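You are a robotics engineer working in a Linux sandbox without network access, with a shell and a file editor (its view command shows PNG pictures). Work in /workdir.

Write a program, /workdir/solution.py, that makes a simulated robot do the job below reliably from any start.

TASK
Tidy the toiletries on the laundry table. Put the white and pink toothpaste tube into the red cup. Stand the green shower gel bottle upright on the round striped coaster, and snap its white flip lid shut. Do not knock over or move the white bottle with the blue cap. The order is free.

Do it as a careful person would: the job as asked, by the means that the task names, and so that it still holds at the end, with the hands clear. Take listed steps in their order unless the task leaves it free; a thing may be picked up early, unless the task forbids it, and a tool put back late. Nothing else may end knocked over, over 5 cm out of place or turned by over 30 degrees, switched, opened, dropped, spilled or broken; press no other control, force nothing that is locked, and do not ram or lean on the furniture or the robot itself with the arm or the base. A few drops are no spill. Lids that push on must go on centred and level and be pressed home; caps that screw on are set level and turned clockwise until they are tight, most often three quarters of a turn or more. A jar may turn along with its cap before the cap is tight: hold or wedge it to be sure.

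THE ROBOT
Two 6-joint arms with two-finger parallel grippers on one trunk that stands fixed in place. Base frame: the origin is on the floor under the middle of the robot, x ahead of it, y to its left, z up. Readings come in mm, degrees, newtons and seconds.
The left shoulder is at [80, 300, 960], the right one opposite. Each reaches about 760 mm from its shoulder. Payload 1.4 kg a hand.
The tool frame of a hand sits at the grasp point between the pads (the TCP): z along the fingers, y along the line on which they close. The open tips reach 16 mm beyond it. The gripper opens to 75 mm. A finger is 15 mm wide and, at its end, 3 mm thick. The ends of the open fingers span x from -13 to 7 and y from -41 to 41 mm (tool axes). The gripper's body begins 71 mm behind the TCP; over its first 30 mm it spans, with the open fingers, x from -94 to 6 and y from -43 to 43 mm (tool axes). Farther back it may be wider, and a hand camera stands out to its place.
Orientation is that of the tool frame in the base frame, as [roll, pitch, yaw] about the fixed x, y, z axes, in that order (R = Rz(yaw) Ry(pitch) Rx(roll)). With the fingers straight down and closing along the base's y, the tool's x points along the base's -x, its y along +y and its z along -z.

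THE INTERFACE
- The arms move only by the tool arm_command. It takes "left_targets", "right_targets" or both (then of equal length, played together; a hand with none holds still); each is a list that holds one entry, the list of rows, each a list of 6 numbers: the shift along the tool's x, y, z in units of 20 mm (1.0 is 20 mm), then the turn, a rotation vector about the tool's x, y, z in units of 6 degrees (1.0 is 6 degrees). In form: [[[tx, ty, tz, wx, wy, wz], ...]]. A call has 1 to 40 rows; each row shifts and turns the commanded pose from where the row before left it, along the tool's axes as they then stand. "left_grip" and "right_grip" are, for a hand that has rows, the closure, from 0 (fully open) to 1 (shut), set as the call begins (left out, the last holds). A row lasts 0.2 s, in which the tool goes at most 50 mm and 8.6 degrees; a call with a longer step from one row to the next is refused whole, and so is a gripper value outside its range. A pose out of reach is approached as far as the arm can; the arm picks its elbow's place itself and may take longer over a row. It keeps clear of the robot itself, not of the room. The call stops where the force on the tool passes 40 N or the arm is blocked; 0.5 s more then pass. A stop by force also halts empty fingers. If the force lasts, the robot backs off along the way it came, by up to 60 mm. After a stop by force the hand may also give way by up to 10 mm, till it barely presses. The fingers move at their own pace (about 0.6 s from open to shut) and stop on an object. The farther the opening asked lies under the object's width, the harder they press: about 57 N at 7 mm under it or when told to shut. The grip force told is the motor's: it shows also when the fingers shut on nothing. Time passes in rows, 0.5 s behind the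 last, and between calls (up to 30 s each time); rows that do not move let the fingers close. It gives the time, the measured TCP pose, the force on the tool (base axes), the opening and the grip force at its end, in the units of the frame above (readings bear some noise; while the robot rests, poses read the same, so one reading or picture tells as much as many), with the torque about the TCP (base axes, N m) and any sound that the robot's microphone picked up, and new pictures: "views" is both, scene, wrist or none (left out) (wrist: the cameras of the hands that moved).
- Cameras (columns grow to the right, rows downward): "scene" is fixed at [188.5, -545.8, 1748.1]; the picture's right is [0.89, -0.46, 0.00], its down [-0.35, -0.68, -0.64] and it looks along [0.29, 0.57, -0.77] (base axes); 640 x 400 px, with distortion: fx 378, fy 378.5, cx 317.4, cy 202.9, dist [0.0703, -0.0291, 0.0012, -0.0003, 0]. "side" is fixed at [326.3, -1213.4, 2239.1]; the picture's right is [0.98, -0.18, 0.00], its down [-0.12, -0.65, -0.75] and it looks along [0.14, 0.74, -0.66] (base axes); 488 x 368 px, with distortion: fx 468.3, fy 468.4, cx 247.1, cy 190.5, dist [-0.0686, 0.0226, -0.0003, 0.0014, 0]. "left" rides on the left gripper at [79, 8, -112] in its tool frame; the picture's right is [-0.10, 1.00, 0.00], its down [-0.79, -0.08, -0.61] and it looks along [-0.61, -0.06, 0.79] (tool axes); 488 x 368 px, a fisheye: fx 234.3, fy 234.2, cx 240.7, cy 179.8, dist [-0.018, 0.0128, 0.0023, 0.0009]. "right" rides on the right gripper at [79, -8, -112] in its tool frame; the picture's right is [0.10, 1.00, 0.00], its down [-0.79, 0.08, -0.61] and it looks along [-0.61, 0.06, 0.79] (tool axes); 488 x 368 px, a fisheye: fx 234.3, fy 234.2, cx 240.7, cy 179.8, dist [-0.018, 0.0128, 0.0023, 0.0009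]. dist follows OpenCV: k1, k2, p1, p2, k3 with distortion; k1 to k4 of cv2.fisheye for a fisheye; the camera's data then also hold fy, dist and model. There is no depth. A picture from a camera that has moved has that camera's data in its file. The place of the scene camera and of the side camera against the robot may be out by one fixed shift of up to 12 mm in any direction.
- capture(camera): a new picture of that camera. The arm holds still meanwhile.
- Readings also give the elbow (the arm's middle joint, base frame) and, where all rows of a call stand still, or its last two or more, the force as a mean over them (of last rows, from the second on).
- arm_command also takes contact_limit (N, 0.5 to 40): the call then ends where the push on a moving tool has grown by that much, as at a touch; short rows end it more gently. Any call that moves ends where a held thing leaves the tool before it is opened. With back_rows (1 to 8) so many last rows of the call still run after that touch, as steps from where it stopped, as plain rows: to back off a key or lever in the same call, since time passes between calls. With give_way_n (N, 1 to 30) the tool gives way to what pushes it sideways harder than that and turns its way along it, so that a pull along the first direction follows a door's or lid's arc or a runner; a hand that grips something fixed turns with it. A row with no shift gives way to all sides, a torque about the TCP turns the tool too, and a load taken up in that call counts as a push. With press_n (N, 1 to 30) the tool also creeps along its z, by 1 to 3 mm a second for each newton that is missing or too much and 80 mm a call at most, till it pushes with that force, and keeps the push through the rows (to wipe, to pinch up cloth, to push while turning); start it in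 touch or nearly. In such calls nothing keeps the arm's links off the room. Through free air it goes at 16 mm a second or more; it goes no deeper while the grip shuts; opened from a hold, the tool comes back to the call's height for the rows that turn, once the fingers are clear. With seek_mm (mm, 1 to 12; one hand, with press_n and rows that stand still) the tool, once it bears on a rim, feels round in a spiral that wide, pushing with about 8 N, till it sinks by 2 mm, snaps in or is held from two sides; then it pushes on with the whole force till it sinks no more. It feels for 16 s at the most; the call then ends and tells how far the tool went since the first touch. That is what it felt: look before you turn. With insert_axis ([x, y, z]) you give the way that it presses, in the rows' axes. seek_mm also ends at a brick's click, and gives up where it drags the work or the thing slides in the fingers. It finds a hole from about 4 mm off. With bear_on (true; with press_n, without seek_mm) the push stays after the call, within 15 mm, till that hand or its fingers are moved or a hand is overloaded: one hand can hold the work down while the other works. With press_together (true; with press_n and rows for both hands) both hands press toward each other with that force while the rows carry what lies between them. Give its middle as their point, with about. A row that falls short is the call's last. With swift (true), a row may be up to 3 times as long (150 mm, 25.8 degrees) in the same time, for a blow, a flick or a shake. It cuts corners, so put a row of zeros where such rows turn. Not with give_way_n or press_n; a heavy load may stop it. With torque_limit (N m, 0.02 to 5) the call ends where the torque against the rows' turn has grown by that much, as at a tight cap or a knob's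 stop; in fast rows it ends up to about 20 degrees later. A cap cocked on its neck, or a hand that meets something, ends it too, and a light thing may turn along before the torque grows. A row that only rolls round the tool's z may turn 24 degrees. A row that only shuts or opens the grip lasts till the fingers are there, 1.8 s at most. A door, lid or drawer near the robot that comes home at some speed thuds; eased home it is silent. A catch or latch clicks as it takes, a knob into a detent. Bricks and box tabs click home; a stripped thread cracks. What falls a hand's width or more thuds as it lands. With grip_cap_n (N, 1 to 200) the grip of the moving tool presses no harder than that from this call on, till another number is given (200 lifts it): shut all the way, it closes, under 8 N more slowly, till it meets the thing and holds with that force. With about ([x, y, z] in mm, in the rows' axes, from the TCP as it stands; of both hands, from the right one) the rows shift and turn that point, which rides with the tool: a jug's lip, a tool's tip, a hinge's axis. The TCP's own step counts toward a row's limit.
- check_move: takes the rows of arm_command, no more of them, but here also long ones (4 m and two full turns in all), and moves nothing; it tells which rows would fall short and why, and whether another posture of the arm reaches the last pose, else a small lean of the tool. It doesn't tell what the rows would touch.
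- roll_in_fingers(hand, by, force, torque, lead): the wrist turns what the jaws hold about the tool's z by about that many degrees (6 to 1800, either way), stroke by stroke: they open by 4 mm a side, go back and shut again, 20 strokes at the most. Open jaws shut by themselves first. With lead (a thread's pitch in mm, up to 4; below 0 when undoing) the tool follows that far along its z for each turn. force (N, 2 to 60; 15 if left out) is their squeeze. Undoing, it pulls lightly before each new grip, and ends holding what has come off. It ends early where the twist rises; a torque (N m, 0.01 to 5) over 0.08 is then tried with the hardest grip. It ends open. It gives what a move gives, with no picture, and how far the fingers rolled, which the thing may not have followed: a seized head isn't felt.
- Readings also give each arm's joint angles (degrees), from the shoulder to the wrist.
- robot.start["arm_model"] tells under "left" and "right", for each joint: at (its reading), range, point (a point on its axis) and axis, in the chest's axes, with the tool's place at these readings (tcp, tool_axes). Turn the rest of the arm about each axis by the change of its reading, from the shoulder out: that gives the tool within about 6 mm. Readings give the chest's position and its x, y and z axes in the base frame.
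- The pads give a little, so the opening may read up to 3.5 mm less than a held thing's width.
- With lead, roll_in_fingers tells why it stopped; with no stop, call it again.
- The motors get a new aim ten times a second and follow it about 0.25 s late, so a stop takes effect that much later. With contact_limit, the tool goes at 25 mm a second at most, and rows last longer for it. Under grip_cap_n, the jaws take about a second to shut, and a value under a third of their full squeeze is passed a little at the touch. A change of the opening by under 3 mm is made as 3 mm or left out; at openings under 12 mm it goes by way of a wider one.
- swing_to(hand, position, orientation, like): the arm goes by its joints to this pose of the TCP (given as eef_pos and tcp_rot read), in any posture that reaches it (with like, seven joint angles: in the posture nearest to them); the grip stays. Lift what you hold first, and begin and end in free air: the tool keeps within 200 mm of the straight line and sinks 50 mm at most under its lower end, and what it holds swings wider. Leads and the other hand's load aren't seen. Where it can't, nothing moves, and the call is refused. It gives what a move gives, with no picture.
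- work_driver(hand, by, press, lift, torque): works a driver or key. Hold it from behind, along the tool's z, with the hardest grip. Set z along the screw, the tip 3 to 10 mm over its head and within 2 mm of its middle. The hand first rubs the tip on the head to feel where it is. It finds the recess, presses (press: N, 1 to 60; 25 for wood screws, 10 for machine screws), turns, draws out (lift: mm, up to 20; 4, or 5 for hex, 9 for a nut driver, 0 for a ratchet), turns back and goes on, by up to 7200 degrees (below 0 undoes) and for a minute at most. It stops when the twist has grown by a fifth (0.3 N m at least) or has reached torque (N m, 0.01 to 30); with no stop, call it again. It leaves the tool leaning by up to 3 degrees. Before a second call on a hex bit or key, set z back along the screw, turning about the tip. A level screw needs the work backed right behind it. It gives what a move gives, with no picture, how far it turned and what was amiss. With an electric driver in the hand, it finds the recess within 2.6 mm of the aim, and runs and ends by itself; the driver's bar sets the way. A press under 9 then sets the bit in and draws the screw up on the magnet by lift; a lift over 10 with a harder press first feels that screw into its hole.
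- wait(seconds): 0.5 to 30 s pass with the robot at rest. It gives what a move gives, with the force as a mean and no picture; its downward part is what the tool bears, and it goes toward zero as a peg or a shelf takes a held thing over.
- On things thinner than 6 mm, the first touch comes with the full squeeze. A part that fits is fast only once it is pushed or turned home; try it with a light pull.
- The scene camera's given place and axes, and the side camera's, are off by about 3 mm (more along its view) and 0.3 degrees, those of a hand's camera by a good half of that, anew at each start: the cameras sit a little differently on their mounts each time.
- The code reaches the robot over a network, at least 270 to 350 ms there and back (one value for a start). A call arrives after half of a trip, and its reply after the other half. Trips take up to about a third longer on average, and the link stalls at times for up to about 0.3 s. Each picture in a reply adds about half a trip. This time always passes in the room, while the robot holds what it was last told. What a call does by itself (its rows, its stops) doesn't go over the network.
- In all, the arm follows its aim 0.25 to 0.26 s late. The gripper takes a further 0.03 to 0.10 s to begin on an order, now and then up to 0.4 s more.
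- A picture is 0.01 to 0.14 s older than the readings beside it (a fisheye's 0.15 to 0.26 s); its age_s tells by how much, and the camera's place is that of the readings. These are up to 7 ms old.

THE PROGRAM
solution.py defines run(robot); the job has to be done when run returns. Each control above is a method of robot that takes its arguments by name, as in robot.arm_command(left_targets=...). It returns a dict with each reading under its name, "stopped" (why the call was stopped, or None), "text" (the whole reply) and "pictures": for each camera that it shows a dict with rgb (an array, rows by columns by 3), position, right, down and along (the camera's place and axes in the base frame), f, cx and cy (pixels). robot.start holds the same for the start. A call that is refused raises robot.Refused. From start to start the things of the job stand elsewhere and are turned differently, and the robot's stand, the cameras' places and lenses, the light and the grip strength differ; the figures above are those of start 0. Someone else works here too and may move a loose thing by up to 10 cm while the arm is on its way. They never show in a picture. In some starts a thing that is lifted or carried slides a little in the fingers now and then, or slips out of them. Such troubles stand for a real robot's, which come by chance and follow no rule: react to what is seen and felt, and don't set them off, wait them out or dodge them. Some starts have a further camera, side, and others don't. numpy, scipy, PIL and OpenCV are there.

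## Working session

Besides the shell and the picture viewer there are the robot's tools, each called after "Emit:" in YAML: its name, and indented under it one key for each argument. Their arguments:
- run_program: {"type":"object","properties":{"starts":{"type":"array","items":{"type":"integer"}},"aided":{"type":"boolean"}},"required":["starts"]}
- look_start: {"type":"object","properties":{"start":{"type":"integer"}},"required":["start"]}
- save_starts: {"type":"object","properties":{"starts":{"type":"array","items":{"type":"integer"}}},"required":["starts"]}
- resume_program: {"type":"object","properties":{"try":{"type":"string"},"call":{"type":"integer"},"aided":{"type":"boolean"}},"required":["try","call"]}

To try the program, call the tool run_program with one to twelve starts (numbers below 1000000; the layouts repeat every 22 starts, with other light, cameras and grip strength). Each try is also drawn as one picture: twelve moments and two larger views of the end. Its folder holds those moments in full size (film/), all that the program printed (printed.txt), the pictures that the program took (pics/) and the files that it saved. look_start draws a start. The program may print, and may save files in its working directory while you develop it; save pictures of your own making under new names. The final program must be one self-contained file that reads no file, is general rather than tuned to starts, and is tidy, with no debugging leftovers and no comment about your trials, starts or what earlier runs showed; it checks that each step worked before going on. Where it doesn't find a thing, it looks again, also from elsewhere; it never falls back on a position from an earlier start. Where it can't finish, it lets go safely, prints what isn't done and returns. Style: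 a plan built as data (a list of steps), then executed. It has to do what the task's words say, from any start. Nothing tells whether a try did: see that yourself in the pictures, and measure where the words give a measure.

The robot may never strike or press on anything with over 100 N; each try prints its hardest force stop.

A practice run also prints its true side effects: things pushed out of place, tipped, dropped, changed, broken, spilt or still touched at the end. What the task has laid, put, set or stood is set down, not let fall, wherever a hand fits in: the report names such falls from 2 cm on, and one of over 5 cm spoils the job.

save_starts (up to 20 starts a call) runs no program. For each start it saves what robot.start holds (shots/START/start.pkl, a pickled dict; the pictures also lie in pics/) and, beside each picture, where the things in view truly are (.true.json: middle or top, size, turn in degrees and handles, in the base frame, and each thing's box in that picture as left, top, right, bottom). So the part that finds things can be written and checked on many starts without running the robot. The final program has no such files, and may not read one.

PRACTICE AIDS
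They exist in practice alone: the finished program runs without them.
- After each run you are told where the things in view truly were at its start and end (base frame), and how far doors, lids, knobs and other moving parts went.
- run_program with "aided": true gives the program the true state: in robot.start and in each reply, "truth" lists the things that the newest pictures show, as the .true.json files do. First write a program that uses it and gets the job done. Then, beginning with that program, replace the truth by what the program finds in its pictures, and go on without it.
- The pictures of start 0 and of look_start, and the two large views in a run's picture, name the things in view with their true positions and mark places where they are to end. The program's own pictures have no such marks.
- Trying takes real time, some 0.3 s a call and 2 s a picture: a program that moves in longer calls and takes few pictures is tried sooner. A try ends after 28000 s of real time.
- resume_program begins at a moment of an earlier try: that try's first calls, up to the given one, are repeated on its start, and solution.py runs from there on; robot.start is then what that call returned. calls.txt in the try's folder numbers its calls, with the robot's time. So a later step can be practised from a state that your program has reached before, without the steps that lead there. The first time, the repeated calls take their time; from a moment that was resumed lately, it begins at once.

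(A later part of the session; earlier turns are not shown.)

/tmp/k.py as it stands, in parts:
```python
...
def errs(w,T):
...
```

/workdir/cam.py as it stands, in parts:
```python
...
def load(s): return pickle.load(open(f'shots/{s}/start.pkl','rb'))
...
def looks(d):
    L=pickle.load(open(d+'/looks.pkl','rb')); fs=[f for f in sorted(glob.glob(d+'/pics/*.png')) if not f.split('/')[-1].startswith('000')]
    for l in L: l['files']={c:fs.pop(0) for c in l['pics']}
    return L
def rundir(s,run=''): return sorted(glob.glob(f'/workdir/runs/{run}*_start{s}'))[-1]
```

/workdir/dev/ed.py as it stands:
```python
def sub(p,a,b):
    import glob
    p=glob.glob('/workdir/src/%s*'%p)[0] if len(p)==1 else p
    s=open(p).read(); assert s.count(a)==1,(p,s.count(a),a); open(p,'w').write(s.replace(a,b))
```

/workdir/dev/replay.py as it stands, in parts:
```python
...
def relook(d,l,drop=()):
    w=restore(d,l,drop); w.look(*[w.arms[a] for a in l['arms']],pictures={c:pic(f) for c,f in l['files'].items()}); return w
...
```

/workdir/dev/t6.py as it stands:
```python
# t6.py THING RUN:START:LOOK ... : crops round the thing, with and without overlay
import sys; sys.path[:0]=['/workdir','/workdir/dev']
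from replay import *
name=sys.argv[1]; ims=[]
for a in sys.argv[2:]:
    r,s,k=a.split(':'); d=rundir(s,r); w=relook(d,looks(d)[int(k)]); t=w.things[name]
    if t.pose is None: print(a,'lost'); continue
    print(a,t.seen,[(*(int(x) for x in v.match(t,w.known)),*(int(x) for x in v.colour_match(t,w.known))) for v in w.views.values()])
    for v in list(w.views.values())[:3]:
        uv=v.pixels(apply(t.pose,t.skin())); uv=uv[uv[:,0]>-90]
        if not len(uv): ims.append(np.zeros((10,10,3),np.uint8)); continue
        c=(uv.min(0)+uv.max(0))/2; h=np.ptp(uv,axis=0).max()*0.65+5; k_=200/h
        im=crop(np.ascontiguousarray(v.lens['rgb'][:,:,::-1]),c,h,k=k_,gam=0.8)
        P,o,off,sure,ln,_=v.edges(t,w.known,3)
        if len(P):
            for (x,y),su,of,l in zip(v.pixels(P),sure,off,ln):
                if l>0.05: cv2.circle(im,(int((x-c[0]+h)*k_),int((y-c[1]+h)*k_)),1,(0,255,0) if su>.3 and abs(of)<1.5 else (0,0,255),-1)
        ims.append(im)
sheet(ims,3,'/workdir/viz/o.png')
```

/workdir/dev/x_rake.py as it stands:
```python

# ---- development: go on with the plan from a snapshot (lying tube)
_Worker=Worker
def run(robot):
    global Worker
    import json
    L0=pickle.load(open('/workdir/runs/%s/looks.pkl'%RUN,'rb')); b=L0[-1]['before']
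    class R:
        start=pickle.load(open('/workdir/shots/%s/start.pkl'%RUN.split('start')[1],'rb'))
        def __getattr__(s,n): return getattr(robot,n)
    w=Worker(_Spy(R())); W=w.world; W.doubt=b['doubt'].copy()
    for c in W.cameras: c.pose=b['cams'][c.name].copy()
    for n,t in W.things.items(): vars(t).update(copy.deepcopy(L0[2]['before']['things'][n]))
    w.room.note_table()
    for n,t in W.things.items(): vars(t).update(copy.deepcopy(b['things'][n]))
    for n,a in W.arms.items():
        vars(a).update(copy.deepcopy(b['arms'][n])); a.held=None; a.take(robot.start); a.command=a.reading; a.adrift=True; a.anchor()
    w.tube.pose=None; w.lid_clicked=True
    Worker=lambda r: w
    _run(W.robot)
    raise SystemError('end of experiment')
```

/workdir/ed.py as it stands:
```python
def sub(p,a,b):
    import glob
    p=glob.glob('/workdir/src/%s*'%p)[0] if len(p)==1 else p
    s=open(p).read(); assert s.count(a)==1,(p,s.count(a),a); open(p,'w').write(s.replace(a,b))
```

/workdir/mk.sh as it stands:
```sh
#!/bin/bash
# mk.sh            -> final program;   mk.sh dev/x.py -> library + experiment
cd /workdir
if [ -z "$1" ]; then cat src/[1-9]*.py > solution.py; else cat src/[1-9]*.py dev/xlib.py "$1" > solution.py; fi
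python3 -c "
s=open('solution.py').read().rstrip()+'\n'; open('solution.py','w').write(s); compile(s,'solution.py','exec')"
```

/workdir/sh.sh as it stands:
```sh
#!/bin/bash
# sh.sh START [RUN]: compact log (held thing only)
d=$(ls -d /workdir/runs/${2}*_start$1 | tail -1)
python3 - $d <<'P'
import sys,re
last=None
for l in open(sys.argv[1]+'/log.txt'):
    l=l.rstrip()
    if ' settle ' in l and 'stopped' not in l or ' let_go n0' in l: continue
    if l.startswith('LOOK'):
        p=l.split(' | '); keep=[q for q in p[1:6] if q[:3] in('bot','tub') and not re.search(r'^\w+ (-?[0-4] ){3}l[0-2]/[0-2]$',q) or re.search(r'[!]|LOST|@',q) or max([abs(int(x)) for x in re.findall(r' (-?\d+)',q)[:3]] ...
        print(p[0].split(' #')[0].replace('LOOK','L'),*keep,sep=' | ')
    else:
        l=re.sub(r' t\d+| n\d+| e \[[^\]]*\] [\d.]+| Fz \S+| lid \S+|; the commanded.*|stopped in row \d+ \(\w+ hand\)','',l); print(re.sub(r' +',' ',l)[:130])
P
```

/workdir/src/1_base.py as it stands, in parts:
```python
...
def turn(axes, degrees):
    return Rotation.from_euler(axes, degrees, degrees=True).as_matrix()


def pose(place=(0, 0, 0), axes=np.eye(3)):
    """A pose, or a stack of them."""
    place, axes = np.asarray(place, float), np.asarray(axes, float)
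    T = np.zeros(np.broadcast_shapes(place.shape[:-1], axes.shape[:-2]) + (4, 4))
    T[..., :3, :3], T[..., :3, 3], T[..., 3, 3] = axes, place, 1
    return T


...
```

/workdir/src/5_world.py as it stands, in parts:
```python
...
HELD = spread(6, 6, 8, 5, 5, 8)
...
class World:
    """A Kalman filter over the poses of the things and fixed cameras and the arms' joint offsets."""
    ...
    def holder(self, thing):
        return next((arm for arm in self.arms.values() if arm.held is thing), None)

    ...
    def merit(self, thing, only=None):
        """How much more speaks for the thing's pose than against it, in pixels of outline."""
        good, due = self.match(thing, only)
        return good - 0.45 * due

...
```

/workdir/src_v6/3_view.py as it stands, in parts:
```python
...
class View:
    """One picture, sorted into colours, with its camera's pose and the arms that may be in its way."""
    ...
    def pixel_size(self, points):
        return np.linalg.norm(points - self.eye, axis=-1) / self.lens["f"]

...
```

```bash
cd /workdir && ./mk.sh; ./sh.sh 221 040 | cut -c1-170
```

```text
L0 | tub 4 -3 -9 l97/89
 r#5 travel [ 609 -60 1007] lift 0 op 0.0 40.2
L1 | tub? 5 -4 -9 l96/89
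 r#9 travel [691 -16 982] lift 0 op 0.0 40.3
L2 | tub? 5 -4 -9 l96/89
 r#16 rake [692 -14 937] lift 0 op 0.0 40.5
 r#18 rake [627 -51 933] lift 0 op 0.0 40.2
 r#19 rake [628 -51 970] lift 0 op 0.0 40.4
L3 | tub 1 -1 0 l97/96
 r#23 travel [ 255 -248 1124] lift 0 op 0.0 40.2
L4 | tub 1 -1 1 l97/96
 r#28 travel [ 497 -107 1006] lift 0 op 74.9 0.1
L5 | tub 1 -1 0 l97/96
 r#32 travel [585 -58 962] lift 0 op 74.9 0.1
L6 | tub 1 -1 0 l97/96
 r#38 grasp [601 -30 939] lift 0 op 74.9 0.1
 r#41 grasp [611 -13 923] lift 0 op 74.9 0.0
 r#45 take_up [617 -19 941] lift 1 op 36.5 14.5 T[648, 37, 933] y-32 tilt 97
L7 | tub -1 -1 0 l96/97
 r#50 travel [ 475 -126 947] lift 1 op 36.2 13.4 T[510, -71, 939] y-38 tilt 100
L8 | tub 1 -1 -1 l98/100
 r#55 travel [473 -68 945] lift 1 op 36.2 13.4 T[472, -1, 937] y-2 tilt 99
L9 | tub 1 -1 -0 l99/99
L10 | tub 1 -1 -0 l99/99
L11 | tub 1 -1 -0 l99/99
L12 | tub 1 -1 -1 l99/99
L13 | tub 1 -1 0 l99/99
L14 | tub 1 -2 0 l99/99
 r#80 carry [473 -67 926] lift 1 op 36.2 13.2 T[471, -1, 918] y-2 tilt 99
 r#83 let_go [ 470 -122 964] lift 0 op 75.0 0.1
L15 | tub 0 -2 1 l96/96
 r#87 travel [ 255 -248 1125] lift 0 op 75.0 0.0
 l#88 travel [ 391 105 1018] lift 0 op 74.7 0.1
L16 | tub 0 -1 1 l96/96
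 l#92 travel [457 40 968] lift 0 op 74.7 0.2
L17 | tub 0 -2 1 l96/96
 l#97 grasp [464 15 938] lift 0 op 74.7 0.0
 l#98 grasp [467 0 921] lift 0 op 74.7 0.0
 l#102 take_up [467 -1 937] lift 1 op 44.2 14.3 T[465, 2, 930] y9 tilt 81
L18 | tub 2 -36 6 l94/81
L19 | tub -1 -36 6 l94/81
L20 | tub -3 -36 5 l93/81
L21 | tub -3 -36 6 l92/80
L22 | tub -4 -36 6 l92/80
 l#123 travel [ 471 2 1029] lift 1 op 42.6 14.0 T[476, 9, 1027] y-23 tilt 21
L23 | tub? -18 -17 -29 l35/21
 l#129 travel [ 478 20 1035] lift 1 op 42.6 14.0 T[485, 22, 1037] y-43 tilt 13
L24 | tub -12 6 -32 l2/13
 l#136 set_down [ 475 22 1019] lift 1 op 42.6 13.6 T[480, 26, 1021] y-44 tilt 13
 l#137 set_down [ 473 22 1007] lift 0 op 42.6 13.9 T[479, 26, 1010] y-44 tilt 13
 l#140 let_go [ 427 2 1047] lift 0 op 74.6 0.2
L25
 l#144 travel [ 380 83 1050] lift 0 op 74.6 0.0
L26
 l#148 travel [ 441 77 1050] lift 0 op 74.6 0.1
L27
 l#153 grasp [ 470 54 1033] lift 0 op 74.6 0.1
 l#155 grasp [ 488 38 1023] lift 0 op 74.6 0.1
 l#158 take_up [ 491 37 1047] lift 1 op 13.4 13.0 T[492, 38, 996] y-40 tilt 4
L28 | tub 1 -1 0 l3/4
 l#163 travel [ 522 19 1132] lift 0 op 0.0 13.5 T[583, -76, 911] y59 tilt 97 : the held thing left the tool
 l#165 recover [ 522 19 1132] lift 0 op 0.0 13.8
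L29 | tub 1 0 -4 l96/97
 l#169 travel [ 256 249 1125] lift 0 op 0.0 13.3
L30 | tub 0 -1 0 l97/97
 r#174 travel [ 453 -127 1027] lift 0 op 75.0 0.0
L31 | tub 0 -1 0 l97/97
 r#178 travel [529 -81 990] lift 0 op 75.0 0.0
L32 | tub 0 -0 1 l97/97
 r#185 grasp [532 -62 950] lift 0 op 75.0 0.1
 r#186 grasp [534 -49 933] lift 0 op 75.0 0.1
 r#189 take_up [535 -51 950] lift 1 op 37.0 10.5 T[570, -92, 927] y39 tilt 103
L33 | tub? -3 -4 8 l97/103
 r#195 travel [471 54 951] lift 1 op 36.6 10.0 T[476, -2, 930] y4 tilt 101
L34 | tub -0 -1 1 l100/101
 r#200 travel [481 44 951] lift 1 op 37.0 10.3 T[509, -3, 936] y30 tilt 97
L35 | tub 0 -2 1 l96/97
 r#208 set_down [480 46 928] lift 1 op 36.6 9.6 T[510, -3, 912] y30 tilt 97
 r#212 set_down [479 46 926] lift 0 op 36.6 9.5 T[509, -3, 911] y29 tilt 97
 r#215 let_go [473 24 985] lift 0 op 74.7 0.0
L36 | tub -0 -1 2 l96/97
 r#219 travel [495 -21 982] lift 0 op 74.7 0.2
L37 | tub -0 0 1 l97/97
 r#223 travel [507 -39 973] lift 0 op 74.7 0.1
L38 | tub -0 0 1 l97/97
 r#228 grasp [508 -15 945] lift 0 op 74.7 0.0
 r#230 grasp [508 -3 924] lift 0 op 74.7 0.0
 r#233 take_up [510 -1 949] lift 1 op 45.0 10.7 T[509, 0, 939] y6 tilt 94
L39 | tub 1 -1 2 l93/94
 r#238 travel [ 482 -27 1071] lift 1 op 45.0 10.3 T[482, -15, 1073] y136 tilt 20
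L40 | tub 1 -1 -1 l20/20
 r#243 travel [ 534 25 1082] lift 1 op 44.0 14.9 T[535, 34, 1085] y140 tilt 29
L41 | tub 2 -1 -1 l29/29
 r#248 travel [ 470 -13 1008] lift 1 op 44.0 14.7 T[471, -2, 1008] y145 tilt 0
L42
 r#254 set_down [472 -13 994] lift 1 op 44.0 14.1 T[472, -2, 993] y145 tilt 1
 r#255 set_down [472 -13 983] lift 0 op 44.0 14.3 T[472, -2, 983] y145 tilt 1
 r#258 let_go [ 457 -70 1013] lift 0 op 75.0 0.0
L43
 r#262 travel [ 255 -251 1123] lift 0 op 75.0 0.0
 l#263 travel [ 358 109 1080] lift 0 op 75.0 0.0
L44
 l#267 travel [ 426 36 1048] lift 0 op 75.0 0.1
L45
 l#274 grasp [ 453 11 1032] lift 0 op 75.0 0.0
 l#275 grasp [ 472 -1 1023] lift 0 op 75.0 0.2
 l#278 take_up [ 475 -5 1046] lift 1 op 14.1 10.4 T[472, -2, 999] y142 tilt 1
L46
 l#283 travel [ 512 22 1141] lift 1 op 14.1 9.7 T[508, 21, 1097] y144 tilt 0
L47
 l#288 travel [ 596 72 1160] lift 1 op 14.1 10.5 T[594, 72, 1115] y147 tilt 1
L48
 l#293 set_down [ 597 69 1037] lift 1 op 14.1 10.2 T[594, 73, 991] y147 tilt 1
 l#296 set_down [ 595 71 1032] lift 0 op 14.1 10.2 T[592, 74, 988] y147 tilt 0
 l#299 let_go [ 547 104 1059] lift 0 op 54.1 0.1
L49
 l#303 travel [ 255 251 1126] lift 0 op 54.1 0.0
L50
```

View /workdir/runs/040_start221/film.png

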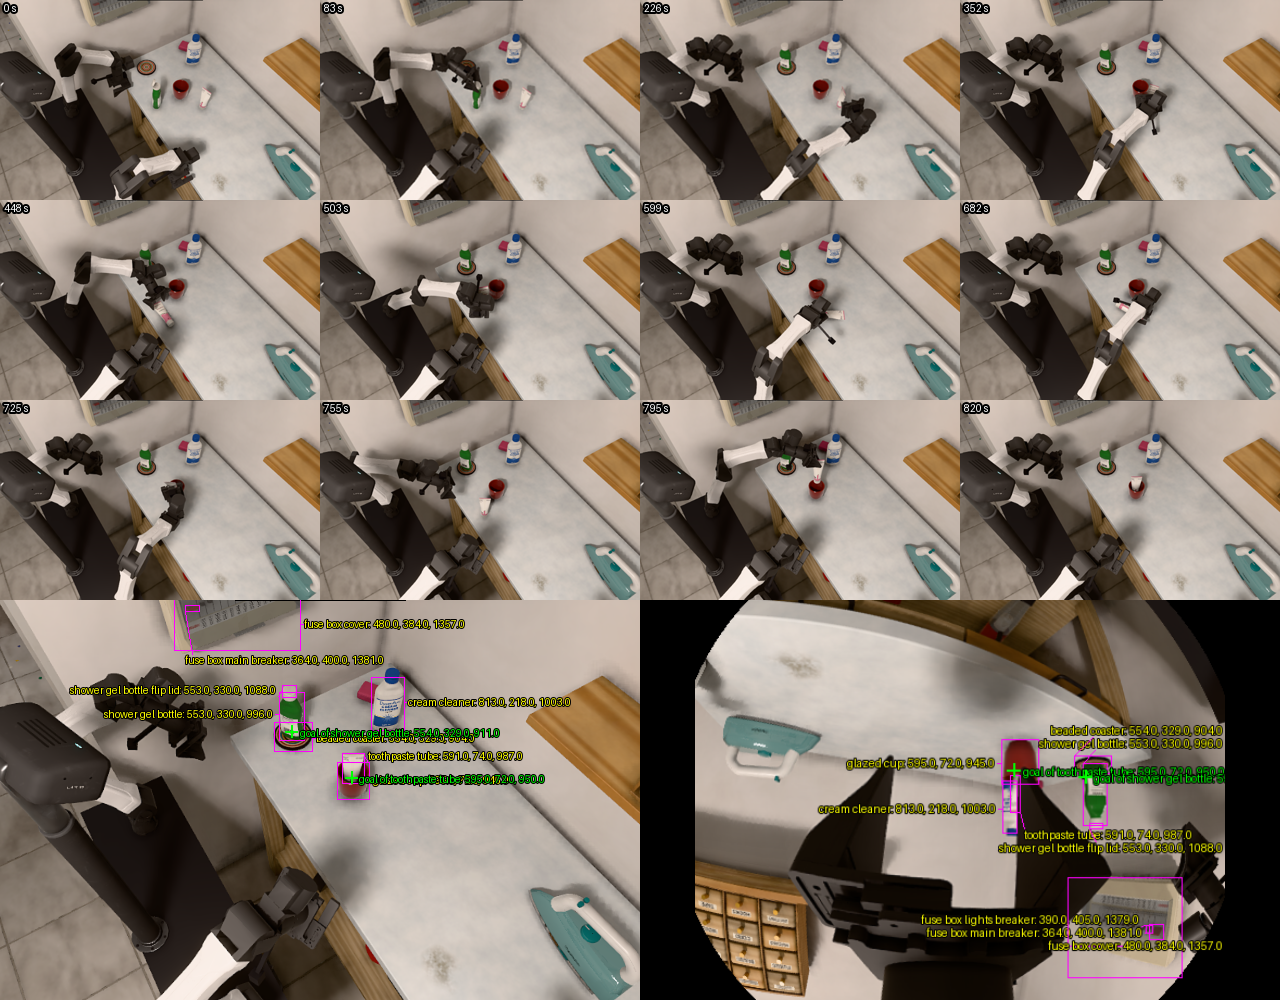

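```bash
cd /workdir && export OPENBLAS_NUM_THREADS=1 && ls runs/040_start221/pics | head -12 | tr '\n' ' '; ls runs/040_start221/pics | wc -l; python3 - <<'P'
import pickle
L=pickle.load(open('runs/040_start221/looks.pkl','rb')); print(sum(len(l['pics']) for l in L), len(L))
P
ls runs/040_start221/pics/*.png | wc -l; grep -n "^LOOK" runs/040_start221/log.txt | sed -n '1,9p' | cut -c1-170
```

```text
207_scene.json 207_scene.png 208_side.json 208_side.png 209_left.json 209_left.png 210_right.json 210_right.png 213_scene.json 213_scene.png 214_side.json 214_side.png 314
157 51
157
1:LOOK0 #4 lr 15.8s | cup 1 -1 -0 | cle 1 -2 -0 | bot 0 -1 -0 l0/0 | coa 2 -1 0 | tub 4 -3 -9 l97/89 | lid 0/-0.0
3:LOOK1 #8 r 6.6s | cup 1 -1 -0 | cle 1 -2 -0 | bot 0 -1 -0 l0/0 | coa 1 -1 0 | tub? 5 -4 -9 l96/89 | lid 0/-0.0
5:LOOK2 #12 r 7.1s | cup 1 -1 -0 | cle 1 -2 -0 | bot 0 -1 -0 l0/0 | coa 2 -1 0 | tub? 5 -4 -9 l96/89 | lid 0/-0.0
13:LOOK3 #22 r 7.1s | cup 1 -1 -0 | cle 1 -2 -0 | bot 1 -1 -0 l0/0 | coa 2 -1 0 | tub 1 -1 0 l97/96 | lid 0/-0.0
15:LOOK4 #27 lr 1.2s | cup 1 -1 -0 | cle 1 -2 -0 | bot 1 -1 -0 l0/0 | coa 2 -1 0 | tub 1 -1 1 l97/96 | lid 0/-0.0
17:LOOK5 #31 r 0.6s | cup 0 -1 -0 | cle 1 -2 -0 | bot 1 -1 -0 l0/0 | coa 2 -1 0 | tub 1 -1 0 l97/96 | lid 0/-0.0
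19:LOOK6 #35 r 0.6s | cup 0 -1 -0 | cle 1 -2 -0 | bot 1 -1 -0 l0/0 | coa 2 -1 0 | tub 1 -1 0 l97/96 | lid 0/-0.0
29:LOOK7 #49 r 1.6s | cup -0 -2 -0 | cle 1 -2 -0 | bot 0 -1 -0 l0/0 | coa 1 -1 1 | tub -1 -1 0 l96/97 | lid 0/-0.0
31:LOOK8 #54 r 1.8s | cup -0 -1 -0 | cle 1 -2 -0 | bot 0 -2 -0 l0/0 | coa 1 -1 1 | tub 1 -1 -1 l98/100 | lid 0/-0.0
```

```bash
cd /workdir && export OPENBLAS_NUM_THREADS=1 && cp runs/038_start221/pics/000_* runs/040_start221/pics/ && python3 dev/t6.py tube 040:221:18 040:221:24 035:85:27
```

```text
040:221:18 1 [(11, 62, 56, 181), (8, 38, 0, 79), (270, 223, 1111, 397)]
040:221:24 1 [(3, 22, 0, 6), (7, 83, 0, 79), (202, 221, 914, 416)]
035:85:27 1 [(2, 54, 0, 32), (9, 48, 2, 13), (159, 204, 250, 189)]
```

View /workdir/viz/o.png

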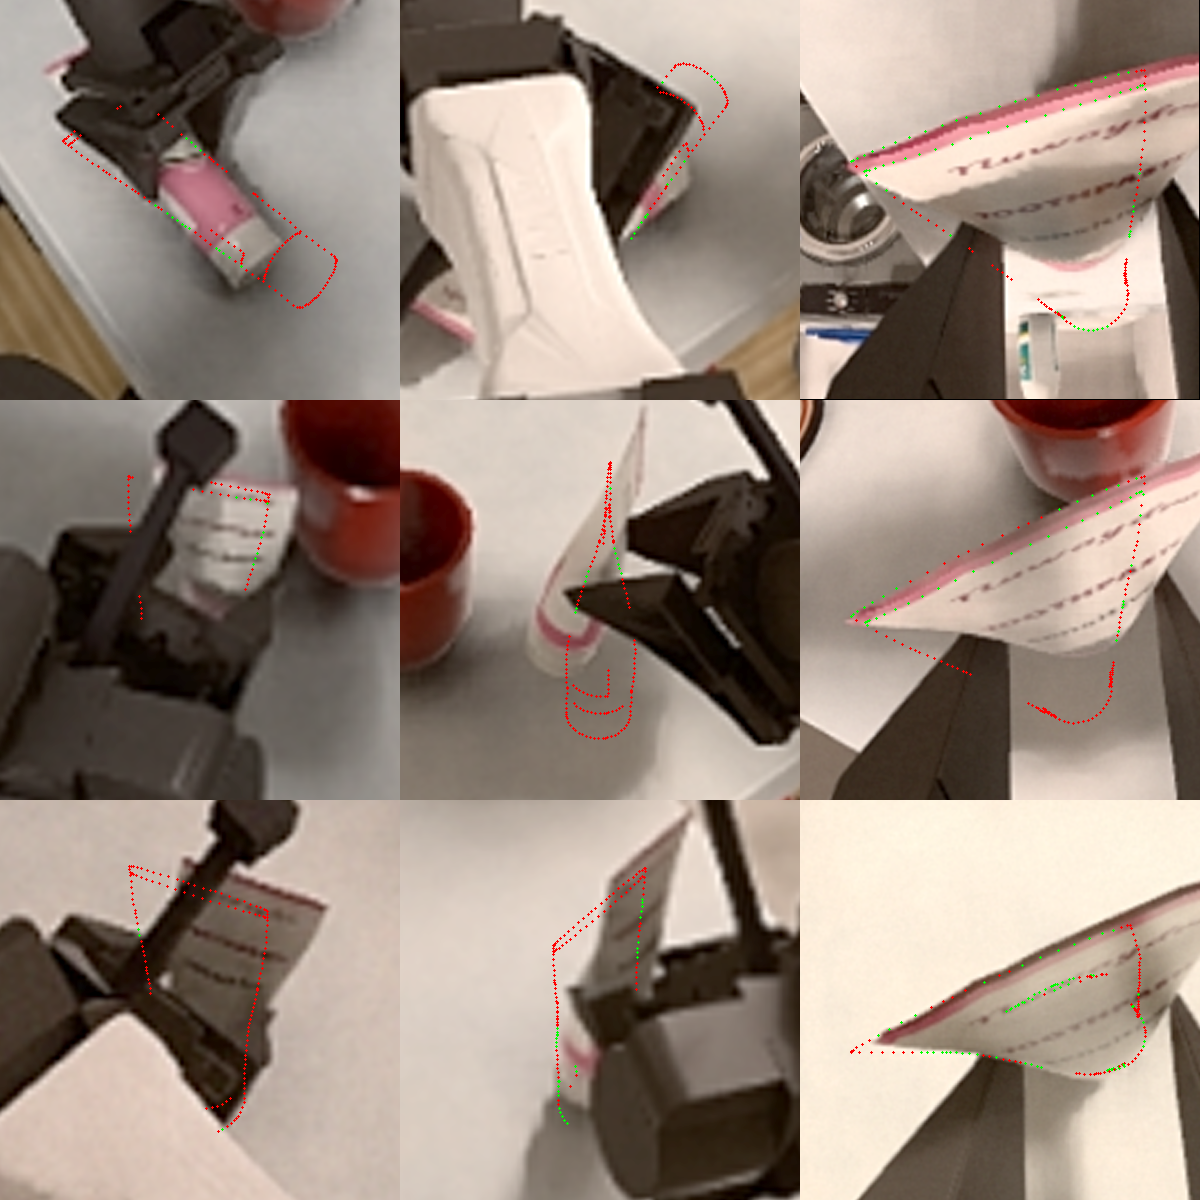

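```bash
cd /workdir && export OPENBLAS_NUM_THREADS=1 && cat dev/t8.py; cat t1.sh; cat > /tmp/cmp.py <<'P'
import sys; sys.path[:0]=['/workdir','/workdir/dev']
from replay import *
from multiprocessing import Pool
def job(a):
    r,s,k,fl=a; d=rundir(s,r); l=looks(d)[k]
    View.pixel_size=lambda self,points: np.maximum(np.linalg.norm(points-self.eye,axis=-1)/self.lens['f'],fl)
    w=relook(d,l); return errs(w,l['truth']).split(' | ')[5]
C=[('040',221,k) for k in (7,8,18,28,33,34,39,40,41)]+[('035',85,k) for k in (19,25,26,27,32,37)]
F=(0,0.5,0.7,1.0)
R=Pool(2).map(job,[(*c,f) for c in C for f in F],1)
for i,c in enumerate(C): print(c,*['%-26s'%x for x in R[4*i:4*i+4]])
P
time python3 /tmp/cmp.py
```

```text
# replay all looks of runs; print those with doubts or errors, and statistics
import sys; sys.path[:0]=['/workdir','/workdir/dev']
from replay import *
from multiprocessing import Pool
drop=['side'] if 'x' in sys.argv else ()
def job(d):
    out=[]
    for k,l in enumerate(looks(d)):
        w=relook(d,l,drop); T=l['truth']; E={}
        for n,t in w.things.items():
            if t.pose is not None and NAMES[n] in T: E[n]=apply(t.pose,{'bottle':87.5,'tube':82.3,'cup':44.7,'coaster':4,'cleaner':103}[n]*UP)-T[NAMES[n]]['centre']
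        c=np.median(list(E.values()),0); worst=max(np.abs(e-c).max() for e in E.values())
        lid=T.get('shower gel bottle flip lid',{}).get('now'); b=w.things['bottle']
        bad=worst>5 or any(t.pose is None or t.seen<0 for t in w.things.values()) or (lid is not None and b.lid is not None and abs(b.lid-lid)>11)
        out.append((d[-14:],k,bad,errs(w,T),[t.seen for t in w.things.values()],worst))
    return out
R=sum(Pool(2).map(job,sorted(G.glob('/workdir/runs/'+sys.argv[1]+'_*')),1),[])
for r in R:
    if r[2]: print(r[0],r[1],r[3])
print(len(R),'open:',dict(zip(KINDS,(np.array([r[4] for r in R])==0).sum(0).tolist())),'worst mean %.2f'%np.mean([min(r[5],10) for r in R]))
#!/bin/bash
# t1.sh [x]: first look on the 40 saved starts; prints only the doubtful ones
cd /workdir; export OPENBLAS_NUM_THREADS=1
python3 dev/t1.py 0 20 $1 > /tmp/t1a.txt & python3 dev/t1.py 20 40 $1 > /tmp/t1b.txt; wait
cat /tmp/t1a.txt /tmp/t1b.txt | python3 -c "
import sys,re,numpy as np
n=0
for l in sys.stdin:
    n+=1; E=np.array(re.findall(r'\| \w+ +(-?\d+) +(-?\d+)',l),float)
    if re.search('LOST|[?!]|LYING',l) or abs(E-np.median(E,0)).max()>6 or not re.search('lid (65|70|75)',l): print(l.rstrip())
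print(n,'starts')"
('040', 221, 7) tub -1 -1 0 l96/97         tub -1 -1 0 l96/97         tub -1 -2 0 l96/97         tub -1 -1 0 l96/97        
('040', 221, 8) tub 1 -1 -1 l98/100        tub 1 -1 -1 l98/100        tub 1 -1 -1 l98/100        tub 1 -1 -1 l98/100       
('040', 221, 18) tub 2 -36 6 l94/81         tub -0 -0 2 l81/81         tub -1 -0 2 l80/81         tub -0 -0 1 l81/81        
('040', 221, 28) tub 1 -1 0 l3/4            tub 1 -1 0 l3/4            tub 1 -1 0 l3/4            tub 1 -1 0 l3/4           
('040', 221, 33) tub? -3 -4 8 l97/103       tub? -3 -4 8 l97/103       tub? -2 -3 5 l100/103      tub? -0 -2 2 l102/103     
('040', 221, 34) tub -0 -1 1 l100/101       tub -0 -1 1 l100/101       tub -0 -1 1 l100/101       tub -0 -1 1 l100/101      
('040', 221, 39) tub 1 -1 2 l93/94          tub 1 -1 2 l93/94          tub 1 -1 2 l93/94          tub 1 -1 2 l94/94         
('040', 221, 40) tub 1 -1 -1 l20/20         tub 1 -1 -1 l20/20         tub 1 -1 -1 l20/20         tub 1 -1 -1 l20/20        
('040', 221, 41) tub 2 -1 -1 l29/29         tub 2 -1 -1 l29/29         tub 2 -1 -1 l29/29         tub 2 -1 -1 l28/29        
('035', 85, 19) tub? 2 2 -1 l96/96         tub? 2 2 -1 l96/96         tub? 1 2 -1 l96/96         tub? 1 2 -1 l96/96        
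('035', 85, 25) tub -6 -1 2 l75/78         tub -6 -1 2 l75/78         tub -6 -1 2 l75/78         tub 5 4 -7 l71/78         
('035', 85, 26) tub? 9 -1 8 l31/40         tub? 9 -1 7 l31/40         tub? 9 -1 7 l31/40         tub? 8 -1 7 l31/40        
('035', 85, 27) tub 12 1 -28 l2/10         tub 10 1 -27 l2/10         tub 9 1 -24 l2/10          tub? 9 5 7 l2/10          
('035', 85, 32) tub 0 1 1 l3/3             tub 0 1 1 l3/3             tub 0 1 1 l3/3             tub 0 1 1 l3/3            
('035', 85, 37) tub 1 1 -0 l8/8            tub 1 1 -0 l8/8            tub 2 1 -0 l8/8            tub 2 1 -0 l8/8           
real	1m26.744s
user	2m46.110s
sys	0m2.505s
```

```bash
cd /workdir && export OPENBLAS_NUM_THREADS=1 && cat > /tmp/cmp.py <<'P'
import sys; sys.path[:0]=['/workdir','/workdir/dev']
from replay import *
from multiprocessing import Pool
_ng=World.near_guesses
def job(a):
    r,s,ks,fl,rolls=a; d=rundir(s,r); L=looks(d); o=[]; grip=None
    View.pixel_size=lambda self,points: np.maximum(np.linalg.norm(points-self.eye,axis=-1)/self.lens['f'],fl)
    def ng(self,thing):
        yield from _ng(self,thing)
        arm=self.holder(thing)
        if arm:
            for roll in rolls: yield arm.pose@arm.grip@pose(axes=turn('z',roll)),HELD
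    World.near_guesses=ng
    for k in ks:
        l=L[k]; side=l['arms'][0]
        if grip is not None: l['before']['arms'][side]['grip']=grip
        w=relook(d,l); grip=w.arms[side].grip; t=w.things['tube']; o.append('%-24s'%(errs(w,l['truth']).split(' | ')[5]+' m%d'%w.merit(t)))
    return o
C=[(r,s,ks,fl,rolls) for r,s,ks in (('040',221,(18,19,23,24)),('035',85,(25,26,27,28))) for fl in (0.5,0.7,1.0) for rolls in ((),(-30,-15,15,30))]
for c,o in zip(C,Pool(2).map(job,C,1)): print(c[1],c[3],len(c[4]),*o)
P
time python3 /tmp/cmp.py
```

```text
221 0.5 0 tub -0 -0 2 l81/81 m178  tub -0 -1 1 l81/81 m189  tub 1 -3 -1 l23/21 m132  tub 2 -1 -1 l13/13 m164 
221 0.5 4 tub -0 -0 2 l81/81 m178  tub -0 -1 1 l81/81 m189  tub 1 -3 -1 l23/21 m132  tub 2 -1 -1 l13/13 m164 
221 0.7 0 tub -1 -0 2 l80/81 m134  tub -1 -1 1 l81/81 m149  tub 1 -3 -1 l23/21 m111  tub 2 -1 -1 l13/13 m138 
221 0.7 4 tub -1 -0 2 l80/81 m134  tub -1 -1 1 l81/81 m149  tub 1 -3 -1 l23/21 m111  tub 2 -1 -1 l13/13 m138 
221 1.0 0 tub -0 -0 1 l81/81 m118  tub -0 -1 1 l81/81 m121  tub 1 -2 -1 l23/21 m93   tub 1 -1 0 l14/13 m101  
221 1.0 4 tub -0 -0 1 l81/81 m118  tub -0 -1 1 l81/81 m121  tub 1 -2 -1 l23/21 m93   tub 1 -1 0 l14/13 m101  
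85 0.5 0 tub -6 -1 2 l75/78 m97   tub? 8 -0 7 l31/40 m8    tub 8 1 -25 l2/10 m44    tub 1 -3 -12 l3/10 m70  
85 0.5 4 tub -6 -1 2 l75/78 m97   tub? 8 -0 7 l31/40 m8    tub 8 1 -25 l2/10 m44    tub 0 -1 -4 l8/10 m126  
85 0.7 0 tub -6 -1 2 l75/78 m89   tub? 8 -0 7 l32/40 m12   tub 10 1 -26 l2/10 m29   tub 4 -1 -14 l2/10 m56  
85 0.7 4 tub -6 -1 2 l75/78 m89   tub? 8 -0 7 l32/40 m12   tub 10 1 -26 l2/10 m29   tub 1 0 -3 l7/10 m81    
85 1.0 0 tub 5 4 -7 l71/78 m79    tub? -2 -3 -3 l33/40 m33 tub? -0 -2 0 l8/10 m71   tub 1 -1 -0 l9/10 m78   
85 1.0 4 tub 5 4 -7 l71/78 m79    tub? -2 -3 -3 l33/40 m33 tub? -0 -2 0 l8/10 m71   tub 1 -1 -0 l9/10 m78   
real	1m19.560s
user	2m23.372s
sys	0m0.866s
```

```bash
cd /workdir && export OPENBLAS_NUM_THREADS=1 && (time python3 dev/t8.py '03[125]') > /tmp/r_old.txt 2>&1; cut -c1-190 /tmp/r_old.txt; python3 - <<'P'
from ed import sub
sub('3','''    def pixel_size(self, points):
        return np.linalg.norm(points - self.eye, axis=-1) / self.lens["f"]''','''    def pixel_size(self, points):
        """In mm. Close up, pixels count as coarser, lest one near edge outweigh all other views."""
        return np.maximum(np.linalg.norm(points - self.eye, axis=-1) / self.lens["f"], 1.0)''')
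P
```

```text
Still running in the background as job /tmp/bash_jobs.1000/c154da245007 (pid 7470).
```

```bash
cd /workdir && export OPENBLAS_NUM_THREADS=1 && (time python3 dev/t8.py '03[125]') > /tmp/r_new.txt 2>&1; cut -c1-190 /tmp/r_new.txt
```

```text
Still running in the background as job /tmp/bash_jobs.1000/85b12e2843b3 (pid 7490).
```

```bash
cd /workdir && export OPENBLAS_NUM_THREADS=1; kill -- -$(cat /tmp/bash_jobs.1000/85b12e2843b3/pid) 2>/dev/null; cat /tmp/bash_jobs.1000/c154da245007/stdout /tmp/bash_jobs.1000/c154da245007/stderr; grep -n -A2 "def pixel_size" src/3_view.py; (time python3 dev/t8.py '03[125]') > /tmp/r_new.txt 2>&1; cut -c1-190 /tmp/r_new.txt
```

```text
ns/031_start81 19  | cup 6 4 -0 | cle 5 3 -0 | bot 3 3 -1 l1/0 | coa 6 2 0 | tub 12 -3 2 l2/0 | lid 0/-0.0
ns/031_start84 22  | cup -2 -2 0 | cle -2 -2 -0 | bot -2 -2 -1 l0/0 | coa -1 -2 0 | tub -4 -3 6 l8/0 | lid 0/-0.0
ns/031_start84 23  | cup -2 -2 0 | cle -2 -2 -0 | bot -2 -3 -1 l0/0 | coa -1 -2 0 | tub -2 -2 5 l7/0 | lid 0/-0.0
s/032_start100 17  | cup? 1 -3 -0 | cle 1 -2 -0 | bot 0 -2 -1 l0/0 | coa 2 -1 0 | tub -11 -10 -3 l12/0 | lid 0/-0.0
s/032_start104 0  | cup 5 2 -0 | cle LOST | bot 6 -1 -0 l0/0 | coa 6 1 0 | tub 5 3 0 l0/0 | lid 70/70.0
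ns/032_start86 0  | cup 5 5 -0 | cle 6 9 0 | bot 4 6 -0 l0/0 | coa LOST | tub 5 5 0 l0/0 | lid 75/70.0
ns/032_start91 0  | cup 7 8 -0 | cle 8 10 0 | bot 6 9 -0 l0/0 | coa LOST | tub 7 7 0 l0/0 | lid 70/70.0
ns/032_start92 0  | cup -6 5 -0 | cle -5 8 0 | bot -8 6 -0 l0/0 | coa -8 7 0 | tub LOST | lid 70/70.0
s/035_start107 5  | cup 4 2 -0 | cle 4 3 -0 | bot 4 2 -0 l0/0 | coa 4 3 0 | tub 5 2 0 l0/0 | lid 20/7.0
ns/035_start85 15  | cup 1 2 -0 | cle 0 1 -0 | bot 0 -0 -1 l0/0 | coa 0 1 1 | tub! -44 -11 71 l0/96 | lid 0/-0.0
ns/035_start85 16  | cup 1 1 -0 | cle 0 1 -0 | bot 0 0 -1 l0/0 | coa 1 1 1 | tub 3 11 2 l94/96 | lid 0/-0.0
ns/035_start85 17  | cup 1 1 -0 | cle 0 1 -0 | bot 0 -0 -1 l0/0 | coa 0 1 1 | tub 2 8 3 l94/96 | lid 0/-0.0
ns/035_start85 18  | cup 1 1 -0 | cle 0 1 -0 | bot -0 -0 -1 l0/0 | coa 0 0 1 | tub 1 7 3 l94/96 | lid 0/-0.0
ns/035_start85 25  | cup 1 2 -0 | cle -0 1 -0 | bot 0 -0 -1 l0/0 | coa 0 0 1 | tub -6 -1 2 l75/78 | lid 0/-0.0
ns/035_start85 26  | cup 1 2 -0 | cle -0 1 -0 | bot 0 -0 -1 l0/0 | coa 0 0 1 | tub? 9 -1 8 l31/40 | lid 0/-0.0
ns/035_start85 27  | cup 1 2 -0 | cle -0 1 -0 | bot 0 0 -1 l0/0 | coa? 0 -0 1 | tub 12 1 -28 l2/10 | lid 0/-0.0
ns/035_start85 28  | cup 1 1 -0 | cle -0 1 -0 | bot 0 -0 -1 l0/0 | coa? 0 -0 1 | tub 7 -1 -27 l2/10 | lid 0/-0.0
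698 open: {'cup': 18, 'cleaner': 11, 'bottle': 7, 'coaster': 85, 'tube': 3} worst mean 1.33

real	15m11.891s
user	24m0.454s
sys	0m4.902s
86:    def pixel_size(self, points):
87-        """In mm. Close up, pixels count as coarser, lest one near edge outweigh all other views."""
88-        return np.maximum(np.linalg.norm(points - self.eye, axis=-1) / self.lens["f"], 1.0)
Still running in the background as job /tmp/bash_jobs.1000/740525438069 (pid 7516).
```

```bash
cd /workdir; ls; cat /tmp/r_new.txt | tail -40; echo ---; tail -30 /tmp/r_old.txt; ls /tmp/bash_jobs.1000/740525438069; cat /tmp/bash_jobs.1000/740525438069/rc; ps aux | grep python | head
```

```text
cam.py
dev
ed.py
ev.sh
kb.sh
last.sh
lg.sh
mk.sh
pics
runs
sh.sh
shots
solution.py
src
src_v1
src_v2
src_v3
src_v4
src_v5
src_v6
start0
t1.sh
tab.py
viz
---
ns/031_start81 19  | cup 6 4 -0 | cle 5 3 -0 | bot 3 3 -1 l1/0 | coa 6 2 0 | tub 12 -3 2 l2/0 | lid 0/-0.0
ns/031_start84 22  | cup -2 -2 0 | cle -2 -2 -0 | bot -2 -2 -1 l0/0 | coa -1 -2 0 | tub -4 -3 6 l8/0 | lid 0/-0.0
ns/031_start84 23  | cup -2 -2 0 | cle -2 -2 -0 | bot -2 -3 -1 l0/0 | coa -1 -2 0 | tub -2 -2 5 l7/0 | lid 0/-0.0
s/032_start100 17  | cup? 1 -3 -0 | cle 1 -2 -0 | bot 0 -2 -1 l0/0 | coa 2 -1 0 | tub -11 -10 -3 l12/0 | lid 0/-0.0
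s/032_start104 0  | cup 5 2 -0 | cle LOST | bot 6 -1 -0 l0/0 | coa 6 1 0 | tub 5 3 0 l0/0 | lid 70/70.0
ns/032_start86 0  | cup 5 5 -0 | cle 6 9 0 | bot 4 6 -0 l0/0 | coa LOST | tub 5 5 0 l0/0 | lid 75/70.0
ns/032_start91 0  | cup 7 8 -0 | cle 8 10 0 | bot 6 9 -0 l0/0 | coa LOST | tub 7 7 0 l0/0 | lid 70/70.0
ns/032_start92 0  | cup -6 5 -0 | cle -5 8 0 | bot -8 6 -0 l0/0 | coa -8 7 0 | tub LOST | lid 70/70.0
s/035_start107 5  | cup 4 2 -0 | cle 4 3 -0 | bot 4 2 -0 l0/0 | coa 4 3 0 | tub 5 2 0 l0/0 | lid 20/7.0
ns/035_start85 15  | cup 1 2 -0 | cle 0 1 -0 | bot 0 -0 -1 l0/0 | coa 0 1 1 | tub! -44 -11 71 l0/96 | lid 0/-0.0
ns/035_start85 16  | cup 1 1 -0 | cle 0 1 -0 | bot 0 0 -1 l0/0 | coa 1 1 1 | tub 3 11 2 l94/96 | lid 0/-0.0
ns/035_start85 17  | cup 1 1 -0 | cle 0 1 -0 | bot 0 -0 -1 l0/0 | coa 0 1 1 | tub 2 8 3 l94/96 | lid 0/-0.0
ns/035_start85 18  | cup 1 1 -0 | cle 0 1 -0 | bot -0 -0 -1 l0/0 | coa 0 0 1 | tub 1 7 3 l94/96 | lid 0/-0.0
ns/035_start85 25  | cup 1 2 -0 | cle -0 1 -0 | bot 0 -0 -1 l0/0 | coa 0 0 1 | tub -6 -1 2 l75/78 | lid 0/-0.0
ns/035_start85 26  | cup 1 2 -0 | cle -0 1 -0 | bot 0 -0 -1 l0/0 | coa 0 0 1 | tub? 9 -1 8 l31/40 | lid 0/-0.0
ns/035_start85 27  | cup 1 2 -0 | cle -0 1 -0 | bot 0 0 -1 l0/0 | coa? 0 -0 1 | tub 12 1 -28 l2/10 | lid 0/-0.0
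ns/035_start85 28  | cup 1 1 -0 | cle -0 1 -0 | bot 0 -0 -1 l0/0 | coa? 0 -0 1 | tub 7 -1 -27 l2/10 | lid 0/-0.0
698 open: {'cup': 18, 'cleaner': 11, 'bottle': 7, 'coaster': 85, 'tube': 3} worst mean 1.33

real	15m11.891s
user	24m0.454s
sys	0m4.902s
pid
stderr
stdout
waiter
agent     7668  0.0  0.0   4320  2692 ?        S    20:16   0:00 grep pythoncat: /tmp/bash_jobs.1000/740525438069/rc: No such file or directory
```

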